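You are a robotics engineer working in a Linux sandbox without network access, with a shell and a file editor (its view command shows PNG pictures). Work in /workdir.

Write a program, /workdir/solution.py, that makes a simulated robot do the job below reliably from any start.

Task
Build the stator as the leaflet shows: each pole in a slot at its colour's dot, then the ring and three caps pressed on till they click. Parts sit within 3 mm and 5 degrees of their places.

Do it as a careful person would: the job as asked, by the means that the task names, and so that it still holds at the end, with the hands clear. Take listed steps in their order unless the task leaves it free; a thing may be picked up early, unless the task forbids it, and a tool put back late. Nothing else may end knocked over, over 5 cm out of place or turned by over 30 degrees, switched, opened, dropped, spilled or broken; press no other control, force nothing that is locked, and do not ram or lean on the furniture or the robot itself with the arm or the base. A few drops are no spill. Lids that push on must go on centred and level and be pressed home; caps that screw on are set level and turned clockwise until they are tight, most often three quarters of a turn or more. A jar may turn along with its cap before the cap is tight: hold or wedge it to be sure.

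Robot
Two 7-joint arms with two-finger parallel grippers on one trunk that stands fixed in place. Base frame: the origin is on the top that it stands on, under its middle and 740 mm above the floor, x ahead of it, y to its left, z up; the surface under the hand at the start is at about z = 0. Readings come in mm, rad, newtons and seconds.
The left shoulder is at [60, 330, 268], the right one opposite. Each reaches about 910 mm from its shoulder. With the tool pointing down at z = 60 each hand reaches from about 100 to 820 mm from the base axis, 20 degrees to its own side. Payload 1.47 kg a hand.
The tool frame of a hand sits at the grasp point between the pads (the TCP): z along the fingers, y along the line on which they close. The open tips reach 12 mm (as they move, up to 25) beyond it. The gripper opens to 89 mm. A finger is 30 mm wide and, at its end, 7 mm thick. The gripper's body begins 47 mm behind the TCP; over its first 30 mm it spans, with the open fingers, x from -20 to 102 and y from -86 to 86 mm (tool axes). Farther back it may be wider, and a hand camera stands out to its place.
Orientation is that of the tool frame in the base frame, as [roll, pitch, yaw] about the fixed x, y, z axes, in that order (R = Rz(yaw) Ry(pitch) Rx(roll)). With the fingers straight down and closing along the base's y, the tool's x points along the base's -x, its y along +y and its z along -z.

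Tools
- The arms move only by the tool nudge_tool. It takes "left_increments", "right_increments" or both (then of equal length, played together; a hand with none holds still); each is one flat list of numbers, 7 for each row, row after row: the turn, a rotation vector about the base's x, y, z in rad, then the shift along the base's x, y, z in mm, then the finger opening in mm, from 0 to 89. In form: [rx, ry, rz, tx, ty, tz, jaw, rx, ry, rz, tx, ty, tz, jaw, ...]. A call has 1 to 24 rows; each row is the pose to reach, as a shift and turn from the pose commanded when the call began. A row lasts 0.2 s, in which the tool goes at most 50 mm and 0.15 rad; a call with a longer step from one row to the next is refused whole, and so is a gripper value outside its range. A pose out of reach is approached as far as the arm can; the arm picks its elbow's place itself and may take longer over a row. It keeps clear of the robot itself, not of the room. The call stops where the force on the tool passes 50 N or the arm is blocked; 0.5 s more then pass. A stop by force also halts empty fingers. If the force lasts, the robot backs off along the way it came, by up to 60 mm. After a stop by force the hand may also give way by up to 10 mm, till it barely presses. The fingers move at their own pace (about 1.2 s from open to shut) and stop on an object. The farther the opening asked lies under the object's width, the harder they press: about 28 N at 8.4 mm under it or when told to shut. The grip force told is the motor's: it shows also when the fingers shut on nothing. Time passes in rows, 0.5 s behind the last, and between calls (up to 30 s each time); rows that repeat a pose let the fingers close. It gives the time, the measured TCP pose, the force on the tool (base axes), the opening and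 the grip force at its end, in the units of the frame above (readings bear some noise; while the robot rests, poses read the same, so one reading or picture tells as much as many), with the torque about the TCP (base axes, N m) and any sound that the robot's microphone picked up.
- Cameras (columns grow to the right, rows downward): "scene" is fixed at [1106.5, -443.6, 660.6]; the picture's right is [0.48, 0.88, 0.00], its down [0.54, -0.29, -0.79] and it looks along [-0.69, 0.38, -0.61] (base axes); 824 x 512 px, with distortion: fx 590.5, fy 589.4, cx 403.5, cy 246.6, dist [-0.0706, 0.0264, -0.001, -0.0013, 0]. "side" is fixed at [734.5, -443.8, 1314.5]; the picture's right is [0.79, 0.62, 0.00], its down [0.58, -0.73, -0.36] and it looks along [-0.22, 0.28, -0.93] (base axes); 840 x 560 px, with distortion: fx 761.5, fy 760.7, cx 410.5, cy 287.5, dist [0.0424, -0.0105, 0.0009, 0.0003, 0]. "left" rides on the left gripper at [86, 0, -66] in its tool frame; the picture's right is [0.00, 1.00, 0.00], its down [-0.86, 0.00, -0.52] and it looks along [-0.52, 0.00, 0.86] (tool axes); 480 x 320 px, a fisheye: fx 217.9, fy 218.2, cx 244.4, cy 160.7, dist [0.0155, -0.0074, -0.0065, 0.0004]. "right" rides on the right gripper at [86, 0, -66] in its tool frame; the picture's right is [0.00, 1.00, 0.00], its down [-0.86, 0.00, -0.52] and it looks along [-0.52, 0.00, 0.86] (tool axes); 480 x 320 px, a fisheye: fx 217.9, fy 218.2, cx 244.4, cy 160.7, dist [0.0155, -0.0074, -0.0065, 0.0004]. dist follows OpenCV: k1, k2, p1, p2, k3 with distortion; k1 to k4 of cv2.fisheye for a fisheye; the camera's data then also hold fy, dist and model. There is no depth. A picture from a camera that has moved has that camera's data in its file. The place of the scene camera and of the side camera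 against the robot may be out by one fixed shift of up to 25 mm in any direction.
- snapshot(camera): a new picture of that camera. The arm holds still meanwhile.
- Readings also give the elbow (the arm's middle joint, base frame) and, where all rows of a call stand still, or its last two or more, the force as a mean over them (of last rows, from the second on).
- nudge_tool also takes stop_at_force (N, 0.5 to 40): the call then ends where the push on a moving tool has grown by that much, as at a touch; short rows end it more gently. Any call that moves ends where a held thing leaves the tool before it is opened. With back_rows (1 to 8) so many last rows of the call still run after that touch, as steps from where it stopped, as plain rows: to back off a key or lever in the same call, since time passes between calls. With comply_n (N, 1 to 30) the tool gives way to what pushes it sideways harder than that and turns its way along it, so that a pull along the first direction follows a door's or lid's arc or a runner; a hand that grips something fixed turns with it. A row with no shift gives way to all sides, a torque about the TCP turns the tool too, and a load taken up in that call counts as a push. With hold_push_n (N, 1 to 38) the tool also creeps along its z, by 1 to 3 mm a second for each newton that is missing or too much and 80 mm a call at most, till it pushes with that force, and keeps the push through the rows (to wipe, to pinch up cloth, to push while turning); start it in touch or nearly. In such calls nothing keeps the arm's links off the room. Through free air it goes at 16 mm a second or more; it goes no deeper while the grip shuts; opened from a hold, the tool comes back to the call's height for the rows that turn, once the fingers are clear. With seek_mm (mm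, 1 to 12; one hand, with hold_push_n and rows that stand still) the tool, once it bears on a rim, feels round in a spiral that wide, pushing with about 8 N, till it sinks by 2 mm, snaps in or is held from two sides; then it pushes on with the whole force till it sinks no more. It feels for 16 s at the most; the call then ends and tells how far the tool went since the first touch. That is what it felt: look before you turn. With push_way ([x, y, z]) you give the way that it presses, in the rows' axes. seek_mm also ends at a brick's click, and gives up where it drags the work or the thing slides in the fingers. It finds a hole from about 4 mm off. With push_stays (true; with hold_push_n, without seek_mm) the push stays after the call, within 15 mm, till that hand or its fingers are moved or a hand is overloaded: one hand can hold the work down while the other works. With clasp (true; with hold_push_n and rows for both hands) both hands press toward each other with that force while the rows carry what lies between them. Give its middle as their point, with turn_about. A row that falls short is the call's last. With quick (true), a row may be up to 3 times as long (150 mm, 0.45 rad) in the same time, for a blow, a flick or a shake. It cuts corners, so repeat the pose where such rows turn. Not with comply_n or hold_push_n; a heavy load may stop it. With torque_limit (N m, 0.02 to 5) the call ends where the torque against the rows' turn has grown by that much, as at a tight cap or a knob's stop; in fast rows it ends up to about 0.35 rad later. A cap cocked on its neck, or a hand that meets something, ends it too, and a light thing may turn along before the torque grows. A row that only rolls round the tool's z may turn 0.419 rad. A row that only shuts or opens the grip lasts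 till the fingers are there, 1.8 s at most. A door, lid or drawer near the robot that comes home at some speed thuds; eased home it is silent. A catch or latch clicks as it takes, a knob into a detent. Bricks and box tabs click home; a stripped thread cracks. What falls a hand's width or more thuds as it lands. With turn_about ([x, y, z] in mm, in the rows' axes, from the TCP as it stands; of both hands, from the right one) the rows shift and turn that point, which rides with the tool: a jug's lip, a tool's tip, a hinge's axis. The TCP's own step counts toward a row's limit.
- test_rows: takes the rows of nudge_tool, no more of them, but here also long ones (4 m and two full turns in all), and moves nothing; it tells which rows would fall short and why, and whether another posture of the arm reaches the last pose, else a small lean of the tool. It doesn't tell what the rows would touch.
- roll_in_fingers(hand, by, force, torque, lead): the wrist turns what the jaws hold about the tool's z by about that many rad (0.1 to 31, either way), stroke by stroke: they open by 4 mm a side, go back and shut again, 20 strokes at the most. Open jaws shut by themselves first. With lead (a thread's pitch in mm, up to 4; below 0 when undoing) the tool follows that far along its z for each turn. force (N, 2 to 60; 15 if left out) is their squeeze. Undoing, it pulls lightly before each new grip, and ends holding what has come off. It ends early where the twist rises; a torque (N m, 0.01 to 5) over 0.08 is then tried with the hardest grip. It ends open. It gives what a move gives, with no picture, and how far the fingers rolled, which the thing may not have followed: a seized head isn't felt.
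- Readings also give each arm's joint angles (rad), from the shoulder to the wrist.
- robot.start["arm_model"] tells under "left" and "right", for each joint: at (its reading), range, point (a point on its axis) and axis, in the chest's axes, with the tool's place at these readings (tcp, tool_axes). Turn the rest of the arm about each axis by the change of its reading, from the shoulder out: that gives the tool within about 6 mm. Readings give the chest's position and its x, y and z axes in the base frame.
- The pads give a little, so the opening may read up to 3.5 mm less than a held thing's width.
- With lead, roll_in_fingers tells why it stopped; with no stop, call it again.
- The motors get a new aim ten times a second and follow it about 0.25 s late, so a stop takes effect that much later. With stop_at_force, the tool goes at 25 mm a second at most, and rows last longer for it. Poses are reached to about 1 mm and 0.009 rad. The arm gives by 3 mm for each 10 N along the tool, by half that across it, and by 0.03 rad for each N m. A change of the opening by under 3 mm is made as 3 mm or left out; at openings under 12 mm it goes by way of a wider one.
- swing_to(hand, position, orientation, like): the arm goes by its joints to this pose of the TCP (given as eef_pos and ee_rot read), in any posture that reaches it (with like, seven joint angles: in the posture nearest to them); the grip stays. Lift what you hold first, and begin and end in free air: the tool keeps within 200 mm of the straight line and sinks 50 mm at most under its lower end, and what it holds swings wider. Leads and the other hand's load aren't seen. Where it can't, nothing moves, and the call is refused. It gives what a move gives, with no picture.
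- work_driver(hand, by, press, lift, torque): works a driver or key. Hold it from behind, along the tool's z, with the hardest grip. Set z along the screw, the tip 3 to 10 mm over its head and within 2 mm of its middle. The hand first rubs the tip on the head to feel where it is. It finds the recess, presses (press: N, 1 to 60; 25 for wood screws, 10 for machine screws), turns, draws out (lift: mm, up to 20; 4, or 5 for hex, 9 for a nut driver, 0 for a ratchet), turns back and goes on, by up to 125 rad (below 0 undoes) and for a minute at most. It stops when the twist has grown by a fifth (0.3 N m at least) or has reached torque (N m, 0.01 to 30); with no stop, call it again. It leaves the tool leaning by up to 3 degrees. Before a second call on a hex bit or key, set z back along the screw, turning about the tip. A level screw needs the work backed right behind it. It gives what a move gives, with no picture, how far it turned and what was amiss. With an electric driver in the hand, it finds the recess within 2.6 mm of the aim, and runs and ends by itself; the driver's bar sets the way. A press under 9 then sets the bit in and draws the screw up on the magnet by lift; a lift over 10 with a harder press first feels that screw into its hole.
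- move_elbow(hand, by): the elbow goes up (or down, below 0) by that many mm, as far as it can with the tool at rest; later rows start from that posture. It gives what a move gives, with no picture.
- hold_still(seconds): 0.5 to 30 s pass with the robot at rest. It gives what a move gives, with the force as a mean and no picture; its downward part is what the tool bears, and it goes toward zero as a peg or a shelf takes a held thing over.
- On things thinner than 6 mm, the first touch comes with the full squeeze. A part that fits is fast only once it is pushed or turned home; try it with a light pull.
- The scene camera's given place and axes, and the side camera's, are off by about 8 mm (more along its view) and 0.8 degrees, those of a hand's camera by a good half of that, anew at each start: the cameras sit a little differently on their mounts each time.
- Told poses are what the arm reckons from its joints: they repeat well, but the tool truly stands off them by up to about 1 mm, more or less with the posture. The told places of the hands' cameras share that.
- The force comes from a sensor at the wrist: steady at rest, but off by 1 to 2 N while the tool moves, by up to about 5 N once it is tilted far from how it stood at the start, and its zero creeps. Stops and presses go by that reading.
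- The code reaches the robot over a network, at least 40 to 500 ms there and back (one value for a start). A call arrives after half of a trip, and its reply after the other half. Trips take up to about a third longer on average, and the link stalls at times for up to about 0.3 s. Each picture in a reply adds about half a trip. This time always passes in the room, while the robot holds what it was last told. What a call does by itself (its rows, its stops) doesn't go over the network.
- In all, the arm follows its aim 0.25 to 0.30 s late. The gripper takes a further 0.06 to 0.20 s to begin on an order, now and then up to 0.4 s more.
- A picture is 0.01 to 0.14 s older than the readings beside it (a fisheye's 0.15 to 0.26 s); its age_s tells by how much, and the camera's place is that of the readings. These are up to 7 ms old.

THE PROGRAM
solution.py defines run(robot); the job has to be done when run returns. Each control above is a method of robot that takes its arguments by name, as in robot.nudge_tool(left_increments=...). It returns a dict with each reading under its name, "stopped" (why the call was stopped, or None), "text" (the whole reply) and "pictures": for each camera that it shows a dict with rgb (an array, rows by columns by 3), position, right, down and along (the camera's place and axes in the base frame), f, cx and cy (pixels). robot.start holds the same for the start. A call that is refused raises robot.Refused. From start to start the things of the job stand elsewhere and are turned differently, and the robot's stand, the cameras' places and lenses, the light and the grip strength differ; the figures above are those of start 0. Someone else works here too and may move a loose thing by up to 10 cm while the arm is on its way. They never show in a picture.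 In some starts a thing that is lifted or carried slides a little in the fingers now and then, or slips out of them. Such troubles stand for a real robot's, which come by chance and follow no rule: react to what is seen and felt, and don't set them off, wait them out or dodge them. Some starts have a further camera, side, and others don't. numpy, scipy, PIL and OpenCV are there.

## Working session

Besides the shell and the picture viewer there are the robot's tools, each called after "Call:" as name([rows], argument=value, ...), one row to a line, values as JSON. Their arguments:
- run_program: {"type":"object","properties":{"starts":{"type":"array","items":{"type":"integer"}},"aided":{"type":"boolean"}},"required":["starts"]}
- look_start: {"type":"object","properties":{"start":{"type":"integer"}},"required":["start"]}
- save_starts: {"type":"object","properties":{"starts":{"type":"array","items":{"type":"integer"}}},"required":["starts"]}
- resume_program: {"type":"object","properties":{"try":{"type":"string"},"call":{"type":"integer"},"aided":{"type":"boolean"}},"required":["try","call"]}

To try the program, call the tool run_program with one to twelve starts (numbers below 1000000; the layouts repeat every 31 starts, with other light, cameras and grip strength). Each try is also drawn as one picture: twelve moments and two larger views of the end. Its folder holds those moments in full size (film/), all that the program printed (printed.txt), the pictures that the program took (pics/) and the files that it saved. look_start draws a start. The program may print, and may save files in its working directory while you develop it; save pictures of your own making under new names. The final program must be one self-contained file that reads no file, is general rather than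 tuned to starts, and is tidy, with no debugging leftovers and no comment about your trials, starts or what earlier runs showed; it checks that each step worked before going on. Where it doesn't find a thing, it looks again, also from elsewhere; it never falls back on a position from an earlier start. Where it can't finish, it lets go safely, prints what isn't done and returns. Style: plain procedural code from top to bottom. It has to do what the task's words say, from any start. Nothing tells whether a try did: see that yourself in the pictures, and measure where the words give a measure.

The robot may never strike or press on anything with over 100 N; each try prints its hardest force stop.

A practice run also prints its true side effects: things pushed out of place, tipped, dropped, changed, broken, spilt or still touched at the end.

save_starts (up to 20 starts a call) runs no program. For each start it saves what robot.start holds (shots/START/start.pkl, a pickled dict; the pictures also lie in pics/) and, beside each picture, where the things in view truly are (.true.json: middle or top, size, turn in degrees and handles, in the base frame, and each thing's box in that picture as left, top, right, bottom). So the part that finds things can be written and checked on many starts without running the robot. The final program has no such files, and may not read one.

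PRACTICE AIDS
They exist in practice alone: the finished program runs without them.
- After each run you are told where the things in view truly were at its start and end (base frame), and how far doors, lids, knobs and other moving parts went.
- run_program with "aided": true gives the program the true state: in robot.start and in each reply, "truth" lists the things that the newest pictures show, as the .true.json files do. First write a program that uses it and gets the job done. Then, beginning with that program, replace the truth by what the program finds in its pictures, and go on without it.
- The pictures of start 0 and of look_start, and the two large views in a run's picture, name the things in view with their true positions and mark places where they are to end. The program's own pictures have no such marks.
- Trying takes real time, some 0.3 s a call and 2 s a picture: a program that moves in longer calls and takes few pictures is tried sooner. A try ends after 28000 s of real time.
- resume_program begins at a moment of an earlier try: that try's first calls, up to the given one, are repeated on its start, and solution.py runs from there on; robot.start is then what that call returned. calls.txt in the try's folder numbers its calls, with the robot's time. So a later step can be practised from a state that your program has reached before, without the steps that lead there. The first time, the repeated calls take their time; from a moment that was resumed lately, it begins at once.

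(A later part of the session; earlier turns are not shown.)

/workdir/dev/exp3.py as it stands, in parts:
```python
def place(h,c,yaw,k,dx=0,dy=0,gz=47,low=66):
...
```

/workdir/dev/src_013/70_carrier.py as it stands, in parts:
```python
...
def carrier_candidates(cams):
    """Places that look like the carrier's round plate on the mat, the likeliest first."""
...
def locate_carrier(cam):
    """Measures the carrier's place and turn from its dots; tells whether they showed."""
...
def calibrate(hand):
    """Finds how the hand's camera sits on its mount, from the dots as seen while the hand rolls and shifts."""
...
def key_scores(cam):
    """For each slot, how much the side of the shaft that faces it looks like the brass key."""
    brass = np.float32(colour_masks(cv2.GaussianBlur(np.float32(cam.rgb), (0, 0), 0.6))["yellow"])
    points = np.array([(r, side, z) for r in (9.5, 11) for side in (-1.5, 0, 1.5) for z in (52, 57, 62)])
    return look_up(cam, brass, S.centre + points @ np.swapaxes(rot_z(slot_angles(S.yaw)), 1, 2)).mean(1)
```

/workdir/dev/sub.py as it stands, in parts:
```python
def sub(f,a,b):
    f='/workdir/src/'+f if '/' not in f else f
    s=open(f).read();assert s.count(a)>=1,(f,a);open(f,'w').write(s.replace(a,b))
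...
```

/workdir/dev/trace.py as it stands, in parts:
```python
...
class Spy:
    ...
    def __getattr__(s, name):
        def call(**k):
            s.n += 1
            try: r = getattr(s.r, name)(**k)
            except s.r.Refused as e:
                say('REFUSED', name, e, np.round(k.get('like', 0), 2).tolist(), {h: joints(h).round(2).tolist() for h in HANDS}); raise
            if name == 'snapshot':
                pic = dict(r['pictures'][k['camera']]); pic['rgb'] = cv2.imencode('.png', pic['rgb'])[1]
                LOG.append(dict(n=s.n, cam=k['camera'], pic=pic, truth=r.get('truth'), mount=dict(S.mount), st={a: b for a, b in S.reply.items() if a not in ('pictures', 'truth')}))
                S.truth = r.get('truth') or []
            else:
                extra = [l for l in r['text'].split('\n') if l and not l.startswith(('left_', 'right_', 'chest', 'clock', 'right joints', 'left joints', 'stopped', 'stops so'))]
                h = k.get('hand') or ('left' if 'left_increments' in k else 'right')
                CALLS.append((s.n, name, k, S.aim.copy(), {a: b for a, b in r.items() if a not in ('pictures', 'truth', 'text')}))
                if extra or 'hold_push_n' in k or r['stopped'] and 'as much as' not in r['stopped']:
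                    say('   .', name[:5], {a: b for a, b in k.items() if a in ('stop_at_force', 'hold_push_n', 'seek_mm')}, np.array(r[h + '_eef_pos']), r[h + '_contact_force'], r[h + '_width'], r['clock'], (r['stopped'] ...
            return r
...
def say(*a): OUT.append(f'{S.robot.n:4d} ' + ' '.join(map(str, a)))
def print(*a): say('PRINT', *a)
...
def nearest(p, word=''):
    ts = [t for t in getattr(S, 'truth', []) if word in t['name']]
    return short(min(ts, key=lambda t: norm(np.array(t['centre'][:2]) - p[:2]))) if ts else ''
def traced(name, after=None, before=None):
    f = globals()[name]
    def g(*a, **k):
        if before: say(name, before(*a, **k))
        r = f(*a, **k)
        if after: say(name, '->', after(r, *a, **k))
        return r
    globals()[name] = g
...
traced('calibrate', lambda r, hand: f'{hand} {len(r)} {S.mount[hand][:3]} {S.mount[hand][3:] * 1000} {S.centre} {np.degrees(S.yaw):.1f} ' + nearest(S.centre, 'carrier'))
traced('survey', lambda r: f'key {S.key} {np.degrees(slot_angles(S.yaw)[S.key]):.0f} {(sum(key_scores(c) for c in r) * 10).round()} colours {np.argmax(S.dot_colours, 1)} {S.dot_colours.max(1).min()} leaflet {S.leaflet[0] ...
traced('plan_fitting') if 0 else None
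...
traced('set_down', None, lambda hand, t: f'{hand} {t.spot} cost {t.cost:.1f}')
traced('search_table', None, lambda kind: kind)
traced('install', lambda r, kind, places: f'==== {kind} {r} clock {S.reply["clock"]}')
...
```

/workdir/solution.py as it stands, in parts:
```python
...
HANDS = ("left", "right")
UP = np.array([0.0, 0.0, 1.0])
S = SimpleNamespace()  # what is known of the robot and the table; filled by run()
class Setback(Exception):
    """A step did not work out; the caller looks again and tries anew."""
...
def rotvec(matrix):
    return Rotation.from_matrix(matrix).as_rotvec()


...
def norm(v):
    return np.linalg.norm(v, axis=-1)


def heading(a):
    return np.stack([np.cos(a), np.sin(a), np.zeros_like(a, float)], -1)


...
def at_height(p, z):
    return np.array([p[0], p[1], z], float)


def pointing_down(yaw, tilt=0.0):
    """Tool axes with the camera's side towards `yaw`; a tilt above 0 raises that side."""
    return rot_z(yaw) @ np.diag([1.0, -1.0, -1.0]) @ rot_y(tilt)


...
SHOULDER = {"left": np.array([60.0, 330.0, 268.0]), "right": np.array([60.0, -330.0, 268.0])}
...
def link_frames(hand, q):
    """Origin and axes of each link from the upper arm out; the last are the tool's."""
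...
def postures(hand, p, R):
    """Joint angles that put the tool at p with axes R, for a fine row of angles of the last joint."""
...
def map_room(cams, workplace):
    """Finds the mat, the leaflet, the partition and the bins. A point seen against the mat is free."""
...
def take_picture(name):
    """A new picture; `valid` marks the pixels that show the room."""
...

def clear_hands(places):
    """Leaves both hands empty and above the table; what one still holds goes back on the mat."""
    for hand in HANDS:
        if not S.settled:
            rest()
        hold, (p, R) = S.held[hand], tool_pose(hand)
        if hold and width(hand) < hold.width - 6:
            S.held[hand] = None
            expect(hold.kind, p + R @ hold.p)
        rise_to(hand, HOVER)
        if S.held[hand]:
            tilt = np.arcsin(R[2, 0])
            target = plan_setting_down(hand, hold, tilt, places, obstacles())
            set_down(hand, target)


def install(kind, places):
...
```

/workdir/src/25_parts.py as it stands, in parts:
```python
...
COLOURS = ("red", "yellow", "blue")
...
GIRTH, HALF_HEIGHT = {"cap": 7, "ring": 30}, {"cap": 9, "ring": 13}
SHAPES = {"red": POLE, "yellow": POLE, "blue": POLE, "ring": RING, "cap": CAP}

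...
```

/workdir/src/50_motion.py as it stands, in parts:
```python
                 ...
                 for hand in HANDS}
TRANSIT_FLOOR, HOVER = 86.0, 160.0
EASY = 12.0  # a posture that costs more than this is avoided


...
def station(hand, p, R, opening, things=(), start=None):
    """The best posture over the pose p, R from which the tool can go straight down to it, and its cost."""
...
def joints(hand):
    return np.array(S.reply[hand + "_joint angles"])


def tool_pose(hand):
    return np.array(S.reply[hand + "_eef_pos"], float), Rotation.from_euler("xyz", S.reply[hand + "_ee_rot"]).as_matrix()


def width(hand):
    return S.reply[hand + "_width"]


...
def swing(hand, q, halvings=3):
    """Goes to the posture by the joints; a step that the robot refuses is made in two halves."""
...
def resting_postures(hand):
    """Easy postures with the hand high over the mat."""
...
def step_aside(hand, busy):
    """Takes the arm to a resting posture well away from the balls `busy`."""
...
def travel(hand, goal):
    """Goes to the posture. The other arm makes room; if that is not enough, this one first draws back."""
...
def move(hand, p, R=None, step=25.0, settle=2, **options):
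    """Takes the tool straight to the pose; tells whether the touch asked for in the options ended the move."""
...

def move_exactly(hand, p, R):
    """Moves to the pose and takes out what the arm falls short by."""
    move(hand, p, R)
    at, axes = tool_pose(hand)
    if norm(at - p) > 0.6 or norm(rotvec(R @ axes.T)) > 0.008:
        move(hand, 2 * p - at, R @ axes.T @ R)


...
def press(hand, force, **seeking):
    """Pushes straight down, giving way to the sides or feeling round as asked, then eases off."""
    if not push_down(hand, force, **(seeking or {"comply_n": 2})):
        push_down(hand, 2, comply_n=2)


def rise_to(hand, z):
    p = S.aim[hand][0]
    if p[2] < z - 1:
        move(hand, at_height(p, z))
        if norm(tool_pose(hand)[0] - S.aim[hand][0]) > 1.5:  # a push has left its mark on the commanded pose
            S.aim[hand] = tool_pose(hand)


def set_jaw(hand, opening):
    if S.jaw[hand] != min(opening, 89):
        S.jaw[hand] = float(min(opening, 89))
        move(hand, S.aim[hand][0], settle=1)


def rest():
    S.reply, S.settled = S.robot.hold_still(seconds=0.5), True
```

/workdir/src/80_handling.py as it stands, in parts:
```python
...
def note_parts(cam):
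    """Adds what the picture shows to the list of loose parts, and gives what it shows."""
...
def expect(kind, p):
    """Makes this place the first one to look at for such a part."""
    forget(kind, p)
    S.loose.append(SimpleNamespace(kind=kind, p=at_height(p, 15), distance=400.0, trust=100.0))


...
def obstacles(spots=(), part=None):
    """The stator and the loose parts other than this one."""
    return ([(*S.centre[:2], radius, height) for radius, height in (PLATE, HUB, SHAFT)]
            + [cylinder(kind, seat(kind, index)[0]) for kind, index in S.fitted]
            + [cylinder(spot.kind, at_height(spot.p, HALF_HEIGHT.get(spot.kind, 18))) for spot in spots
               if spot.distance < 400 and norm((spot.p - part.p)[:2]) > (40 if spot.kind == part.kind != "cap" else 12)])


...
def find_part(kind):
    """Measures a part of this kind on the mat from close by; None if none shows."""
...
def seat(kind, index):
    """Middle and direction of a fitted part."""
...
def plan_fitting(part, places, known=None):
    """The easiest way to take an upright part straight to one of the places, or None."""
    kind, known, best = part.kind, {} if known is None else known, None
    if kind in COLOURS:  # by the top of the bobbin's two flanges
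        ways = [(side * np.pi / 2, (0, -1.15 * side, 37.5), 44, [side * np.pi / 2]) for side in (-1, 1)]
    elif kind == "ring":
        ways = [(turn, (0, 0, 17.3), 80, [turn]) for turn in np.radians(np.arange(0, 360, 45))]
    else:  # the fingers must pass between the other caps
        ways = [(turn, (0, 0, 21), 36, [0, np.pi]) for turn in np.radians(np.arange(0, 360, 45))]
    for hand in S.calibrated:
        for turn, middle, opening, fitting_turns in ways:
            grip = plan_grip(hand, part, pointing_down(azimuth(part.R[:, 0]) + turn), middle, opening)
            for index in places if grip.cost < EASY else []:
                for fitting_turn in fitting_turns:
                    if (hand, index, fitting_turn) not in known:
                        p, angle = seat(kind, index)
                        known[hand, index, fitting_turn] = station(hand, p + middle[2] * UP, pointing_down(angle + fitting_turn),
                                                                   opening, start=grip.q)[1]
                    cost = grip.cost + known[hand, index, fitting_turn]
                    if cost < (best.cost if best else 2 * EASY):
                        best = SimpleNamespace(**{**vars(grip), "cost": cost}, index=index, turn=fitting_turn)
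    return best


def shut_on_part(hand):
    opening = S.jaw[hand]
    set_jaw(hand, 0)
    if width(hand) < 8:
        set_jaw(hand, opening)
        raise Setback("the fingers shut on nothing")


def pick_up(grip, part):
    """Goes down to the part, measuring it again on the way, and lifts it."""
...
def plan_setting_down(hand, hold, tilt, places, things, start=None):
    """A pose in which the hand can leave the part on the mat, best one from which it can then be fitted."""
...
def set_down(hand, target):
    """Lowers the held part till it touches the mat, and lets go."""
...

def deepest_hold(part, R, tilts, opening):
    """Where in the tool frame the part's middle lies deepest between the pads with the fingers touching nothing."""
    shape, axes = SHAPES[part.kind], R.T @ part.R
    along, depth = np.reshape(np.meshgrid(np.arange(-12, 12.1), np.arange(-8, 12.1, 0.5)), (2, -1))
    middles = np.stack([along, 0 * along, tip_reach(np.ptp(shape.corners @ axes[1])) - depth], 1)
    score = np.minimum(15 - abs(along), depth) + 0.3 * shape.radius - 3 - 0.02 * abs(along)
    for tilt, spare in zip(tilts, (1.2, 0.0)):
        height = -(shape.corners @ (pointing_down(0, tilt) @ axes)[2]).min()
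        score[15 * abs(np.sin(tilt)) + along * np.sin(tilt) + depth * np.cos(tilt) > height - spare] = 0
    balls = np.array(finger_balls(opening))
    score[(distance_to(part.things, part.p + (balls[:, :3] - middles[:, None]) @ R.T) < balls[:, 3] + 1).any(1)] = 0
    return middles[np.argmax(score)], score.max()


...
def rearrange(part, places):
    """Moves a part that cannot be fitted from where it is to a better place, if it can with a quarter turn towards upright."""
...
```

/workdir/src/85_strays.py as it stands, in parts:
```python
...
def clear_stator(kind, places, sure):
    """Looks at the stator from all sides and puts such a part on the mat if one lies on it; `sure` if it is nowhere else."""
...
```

```bash
cd /workdir; cat > src/90_job.py <<'E'
# ---------------------------------------------------------------- fitting

def fitting_pose(grip):
    """The tool's pose when the held part sits in its place."""
    p, angle = seat(grip.hold.kind, grip.index)
    R = pointing_down(angle + grip.turn)
    return p - R @ S.held[grip.hand].p, R


def line_up(grip, gap):
    """Brings the held part over its place, `gap` higher than it will sit, measuring the carrier on the way."""
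    hand = grip.hand
    for _ in range(3):
        p, R = fitting_pose(grip)
        q, cost = station(hand, p, R, S.held[hand].width)
        if not np.isfinite(cost):
            raise Setback("the place is out of this hand's reach")
        travel(hand, q)
        if not locate_carrier(take_picture(hand)):
            S.stator_looks = 3
            raise Setback("the carrier's dots do not show")
        if norm(fitting_pose(grip)[0] - p) < 15:
            break
    p, R = fitting_pose(grip)
    move(hand, p + (gap + 6) * UP, R, stop_at_force=8)
    locate_carrier(take_picture(hand))


def height(hand):
    return tool_pose(hand)[0][2]


def feel_in(grip, gap, entered, force):
    """Lowers the part gently and, where it meets a rim, feels round till it gets within `entered` of its seat."""
    hand = grip.hand
    line_up(grip, gap)
    for search in (2, 2.5, 4):
        p, R = fitting_pose(grip)
        move_exactly(hand, p + gap * UP, R, stop_at_force=8)
        move(hand, S.aim[hand][0] - (gap + 2) * UP, step=2.5, stop_at_force=4)
        if entered < height(hand) - p[2] < gap + 2:
            press(hand, force, seek_mm=search)
        if height(hand) - p[2] < entered:
            return
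        rise_to(hand, p[2] + gap + 6, step=5)
        locate_carrier(take_picture(hand))
    S.stator_looks = 3
    raise Setback("the part does not go in")


def push_home(hand, top):
    """Feels with the shut fingers whether the part's top is at this point, and pushes it there if it is too high."""
    level = top[2] + TOUCH_REACH
    rise_to(hand, level + 14)
    set_jaw(hand, 0)
    move(hand, at_height(top, level + 12), stop_at_force=6)
    move(hand, at_height(S.aim[hand][0], level - 6), step=2, stop_at_force=6)
    for force in (15, 28):
        if 1.2 < height(hand) - level < 13:
            press(hand, force)
    miss = height(hand) - level
    rise_to(hand, HOVER)
    if abs(miss) > 2.5:
        S.stator_looks = 3
        raise Setback(f"the part's top is {miss:.0f} mm off its height")


def fit_pole(grip):
    hand = grip.hand
    feel_in(grip, 29, 12, 8)
    move(hand, S.aim[hand][0] + UP)
    set_jaw(hand, 29)
    S.held[hand] = None
    middle, angle = seat(grip.hold.kind, grip.index)
    push_home(hand, middle - 2.5 * heading(angle) + 17.1 * UP)


def click_home(grip, clicks, forces, opening):
    """Presses the part, with a new grip for each force, till more than this many clicks have been heard; lets go."""
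    hand = grip.hand
    for force in forces:
        press(hand, force)
        set_jaw(hand, opening)
        if S.clicks > clicks:
            S.held[hand] = None
            return
        move(hand, at_height(S.aim[hand][0], fitting_pose(grip)[0][2] + 3))
        shut_on_part(hand)
    raise Setback("the part does not click")


def fit_ring(grip):
    clicks = S.clicks
    feel_in(grip, 26, 12, 10)
    click_home(grip, clicks, (28, 34, 38), 70)
    rise_to(grip.hand, HOVER)


def fit_cap(grip):
    clicks = S.clicks
    feel_in(grip, 14, 7, 8)
    click_home(grip, clicks, (18, 26, 32), 22)
    push_home(grip.hand, seat("cap", grip.index)[0] + HALF_HEIGHT["cap"] * UP)


def install(kind, places):
    """Fits one part of this kind in one of the places and gives that place."""
    for _ in range(20):
        try:
            clear_hands(places)
            if S.stator_looks:
                S.stator_looks -= 1
                clear_stator(kind, places, sure=False)
                S.stator_looks = 0
            part = find_part(kind)
            grip = plan_fitting(part, places) if part and part.R[2, 2] > 0.7 else None
            if grip:
                pick_up(grip, part)
                {"ring": fit_ring, "cap": fit_cap}.get(kind, fit_pole)(grip)
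                return grip.index
            if part:
                rearrange(part, places)
            else:
                clear_stator(kind, places, sure=True)
        except Setback as setback:
            print(f"{NAMES[kind]}: {setback}; trying again.")
    raise Setback(f"no attempt with the {NAMES[kind]} worked")


# ---------------------------------------------------------------- the job

def look_round():
    """Pictures from all round, taken with both hands high up."""
    cams = []
    for hand in HANDS:
        p, R = link_frames(hand, joints(hand))[-1]
        q = postures(hand, at_height(p, 360), R)
        q = q[np.argmin(norm(q - joints(hand)))]
        for q7 in np.sign(q[6]) * np.array([2.4, 0.8, -0.8, -2.4]):
            swing(hand, np.r_[q[:6], q7])
            cams.append(take_picture(hand))
    return cams


def measure_carrier():
    """Sets up the hands' cameras on the carrier and reads its dots and its key; gives the pictures, or none if it fails."""
    S.dot_colours, cams = np.zeros((9, 3)), []
    for hand in sorted(HANDS, key=lambda hand: norm(SHOULDER[hand] - S.centre)):
        for _ in range(3):
            try:
                cams += calibrate(hand)
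                S.calibrated = sorted({hand, *S.calibrated})
                break
            except Setback as setback:
                print(f"Measuring with the {hand} hand: {setback}.")
    keys = sum((key_scores(cam) for cam in cams), np.zeros(9))
    S.key = int(np.argmax(keys))
    dots_read = S.dot_colours.any(1).all() and (np.bincount(np.argmax(S.dot_colours, 1), minlength=3) == 3).all()
    return cams if dots_read and keys[S.key] > 1.5 * np.sort(keys)[-2] else []


def survey():
    """Maps the room and finds the carrier and the loose parts."""
    wide = look_round()
    views = wide
    for attempt in range(5):
        places = carrier_candidates(views + [take_picture(name) for name in S.fixed_cameras])
        if places:
            S.centre = places[attempt // 2 % len(places)]
            map_room(wide, S.centre)
            S.resting = {hand: resting_postures(hand) for hand in HANDS}
            close = measure_carrier()
            for cam in wide + close if close else []:
                note_parts(cam)
            if close:
                return
            for hand in HANDS:
                step_aside(hand, np.array([[*S.centre, 250]]))
        views = [take_picture(hand) for hand in HANDS] if places else look_round()
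    raise Setback("the carrier was not found")


def withdraw():
    """Puts down whatever the hands still hold and takes them away from the stator."""
    for _ in range(3):
        try:
            clear_hands([])
            for hand in S.resting:
                if norm((tool_pose(hand)[0] - S.centre)[:2]) < 150:
                    step_aside(hand, np.array([[*S.centre, 150]]))
            return
        except Setback as setback:
            print(f"Withdrawing: {setback}.")
    for hand in HANDS:
        if S.held[hand]:
            move(hand, at_height(S.aim[hand][0], 28), step=8, stop_at_force=3)
            set_jaw(hand, width(hand) + 20)
            rise_to(hand, HOVER)


def run(robot):
    S.robot, S.reply, S.random = robot, robot.start, np.random.default_rng(0)
    S.fixed_cameras = [name for name in robot.start["pictures"] if name not in HANDS]
    S.aim, S.settled = {hand: tool_pose(hand) for hand in HANDS}, True
    S.jaw, S.held, S.mount = dict.fromkeys(HANDS, 89.0), dict.fromkeys(HANDS), dict.fromkeys(HANDS, np.zeros(6))
    S.failed, S.resting, S.calibrated = {hand: [] for hand in HANDS}, {}, []
    S.yaw, S.loose, S.fitted, S.clicks, S.stator_looks = 0.0, [], [], 0, 0
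    steps = [colour for colour in COLOURS for _ in range(3)] + ["ring"] + ["cap"] * 3
    try:
        survey()
        places = {colour: list(np.flatnonzero(np.argmax(S.dot_colours, 1) == k)) for k, colour in enumerate(COLOURS)}
        places.update(ring=[0], cap=[0, 1, 2])
        for kind in steps:
            index = install(kind, places[kind])
            places[kind].remove(index)
            S.fitted.append((kind, index))
        print("The stator is built." if S.clicks >= 4 else "Not done: a part that had clicked has come loose again.")
    except Setback as setback:
        print(f"Not done, as {setback}: " + ", ".join(NAMES[kind] for kind in steps[len(S.fitted):]) + ".")
    try:
        withdraw()
    except Setback as setback:
        print(f"Not done: clearing the hands, as {setback}.")
E
python - <<'E'
exec(open('/workdir/dev/sub.py').read())
F='50_motion.py'
sub(F,'''def move_exactly(hand, p, R):
    """Moves to the pose and takes out what the arm falls short by."""
    move(hand, p, R)
    at, axes = tool_pose(hand)
    if norm(at - p) > 0.6 or norm(rotvec(R @ axes.T)) > 0.008:
        move(hand, 2 * p - at, R @ axes.T @ R)
''','''def move_exactly(hand, p, R, **options):
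    """Moves to the pose and takes out what the arm falls short by."""
    touched = move(hand, p, R, **options)
    at, axes = tool_pose(hand)
    if norm(at - p) > 8 and not touched:
        raise Setback(f"the {hand} arm falls short of the pose")
    if not touched and (norm(at - p) > 0.6 or norm(rotvec(R @ axes.T)) > 0.008):
        move(hand, 2 * p - at, R @ axes.T @ R)
''')
sub(F,'''def rise_to(hand, z):
    p = S.aim[hand][0]
    if p[2] < z - 1:
        move(hand, at_height(p, z))
''','''def rise_to(hand, z, step=25.0):
    p = S.aim[hand][0]
    if p[2] < z - 1:
        move(hand, at_height(p, z), step=step)
''')
sub(F,'''TRANSIT_FLOOR, HOVER = 86.0, 160.0
''','''TRANSIT_FLOOR, HOVER = 86.0, 160.0
TOUCH_REACH = 26.2  # the TCP's height over what the shut fingers have just touched
''')
sub('25_parts.py','''SHAPES = {''','''NAMES = {"red": "red pole", "yellow": "yellow pole", "blue": "blue pole", "ring": "ring", "cap": "cap"}
SHAPES = {''')
sub('80_handling.py','''def deepest_hold(''','''def clear_hands(places):
    """Leaves both hands empty and above the table; what one still holds goes back on the mat."""
    for hand in HANDS:
        if not S.settled:
            rest()
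        hold, (p, R) = S.held[hand], tool_pose(hand)
        if hold and (width(hand) < hold.width - 6 or S.jaw[hand] > 0):
            S.held[hand] = None
            expect(hold.kind, p + R @ hold.p)
            S.stator_looks = 3 * int(norm((p - S.centre)[:2]) < 200)
        rise_to(hand, HOVER)
        if S.held[hand]:
            set_down(hand, plan_setting_down(hand, hold, np.arcsin(R[2, 0]), places, obstacles()))


def deepest_hold(''')
sub('70_carrier.py',"    return best\n\n\n\n\ndef sight","    return best\n\n\ndef sight")
sub('/workdir/dev/trace.py',"{(sum(key_scores(c) for c in r) * 10).round()} ","")
sub('/workdir/dev/trace.py',"traced('search_table'","""traced('find_stray', lambda r, cams, kind: f'{kind} {r[0]} votes {r[1]:.2f} views {len(cams)} ' + nearest(r[0], {'ring': 'ring', 'cap': 'cap'}.get(kind, kind)))
traced('plan_pinch', lambda r, kind, p: f'{r.hand} cost {r.cost:.1f} {r.p} open {r.opening}')
traced('press', lambda r, hand, force, **k: f'clicks {S.clicks}', lambda hand, force, **k: f'{force} {k} from {tool_pose(hand)[0]}') if 0 else None
_rise = rise_to
def rise_to(hand, z, **k):
    if z == HOVER and S.jaw[hand] == 0 and not S.held[hand] and height(hand) < 130: say('   top', height(hand))
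    _rise(hand, z, **k)
traced('search_table'""")
sub('/workdir/dev/trace.py',"if extra or 'hold_push_n' in k or","if extra or k.get('hold_push_n', 0) > 2 or")
sub('/workdir/dev/trace.py',"[:160 if 'seek_mm' in k else 25], extra)","[:25], [x.replace('tool went since the first touch', '') for x in extra])")
E
dev/build.sh dev/trace.py; python -m pyflakes solution.py 2>/dev/null | head
```

```text
1675 lines
```

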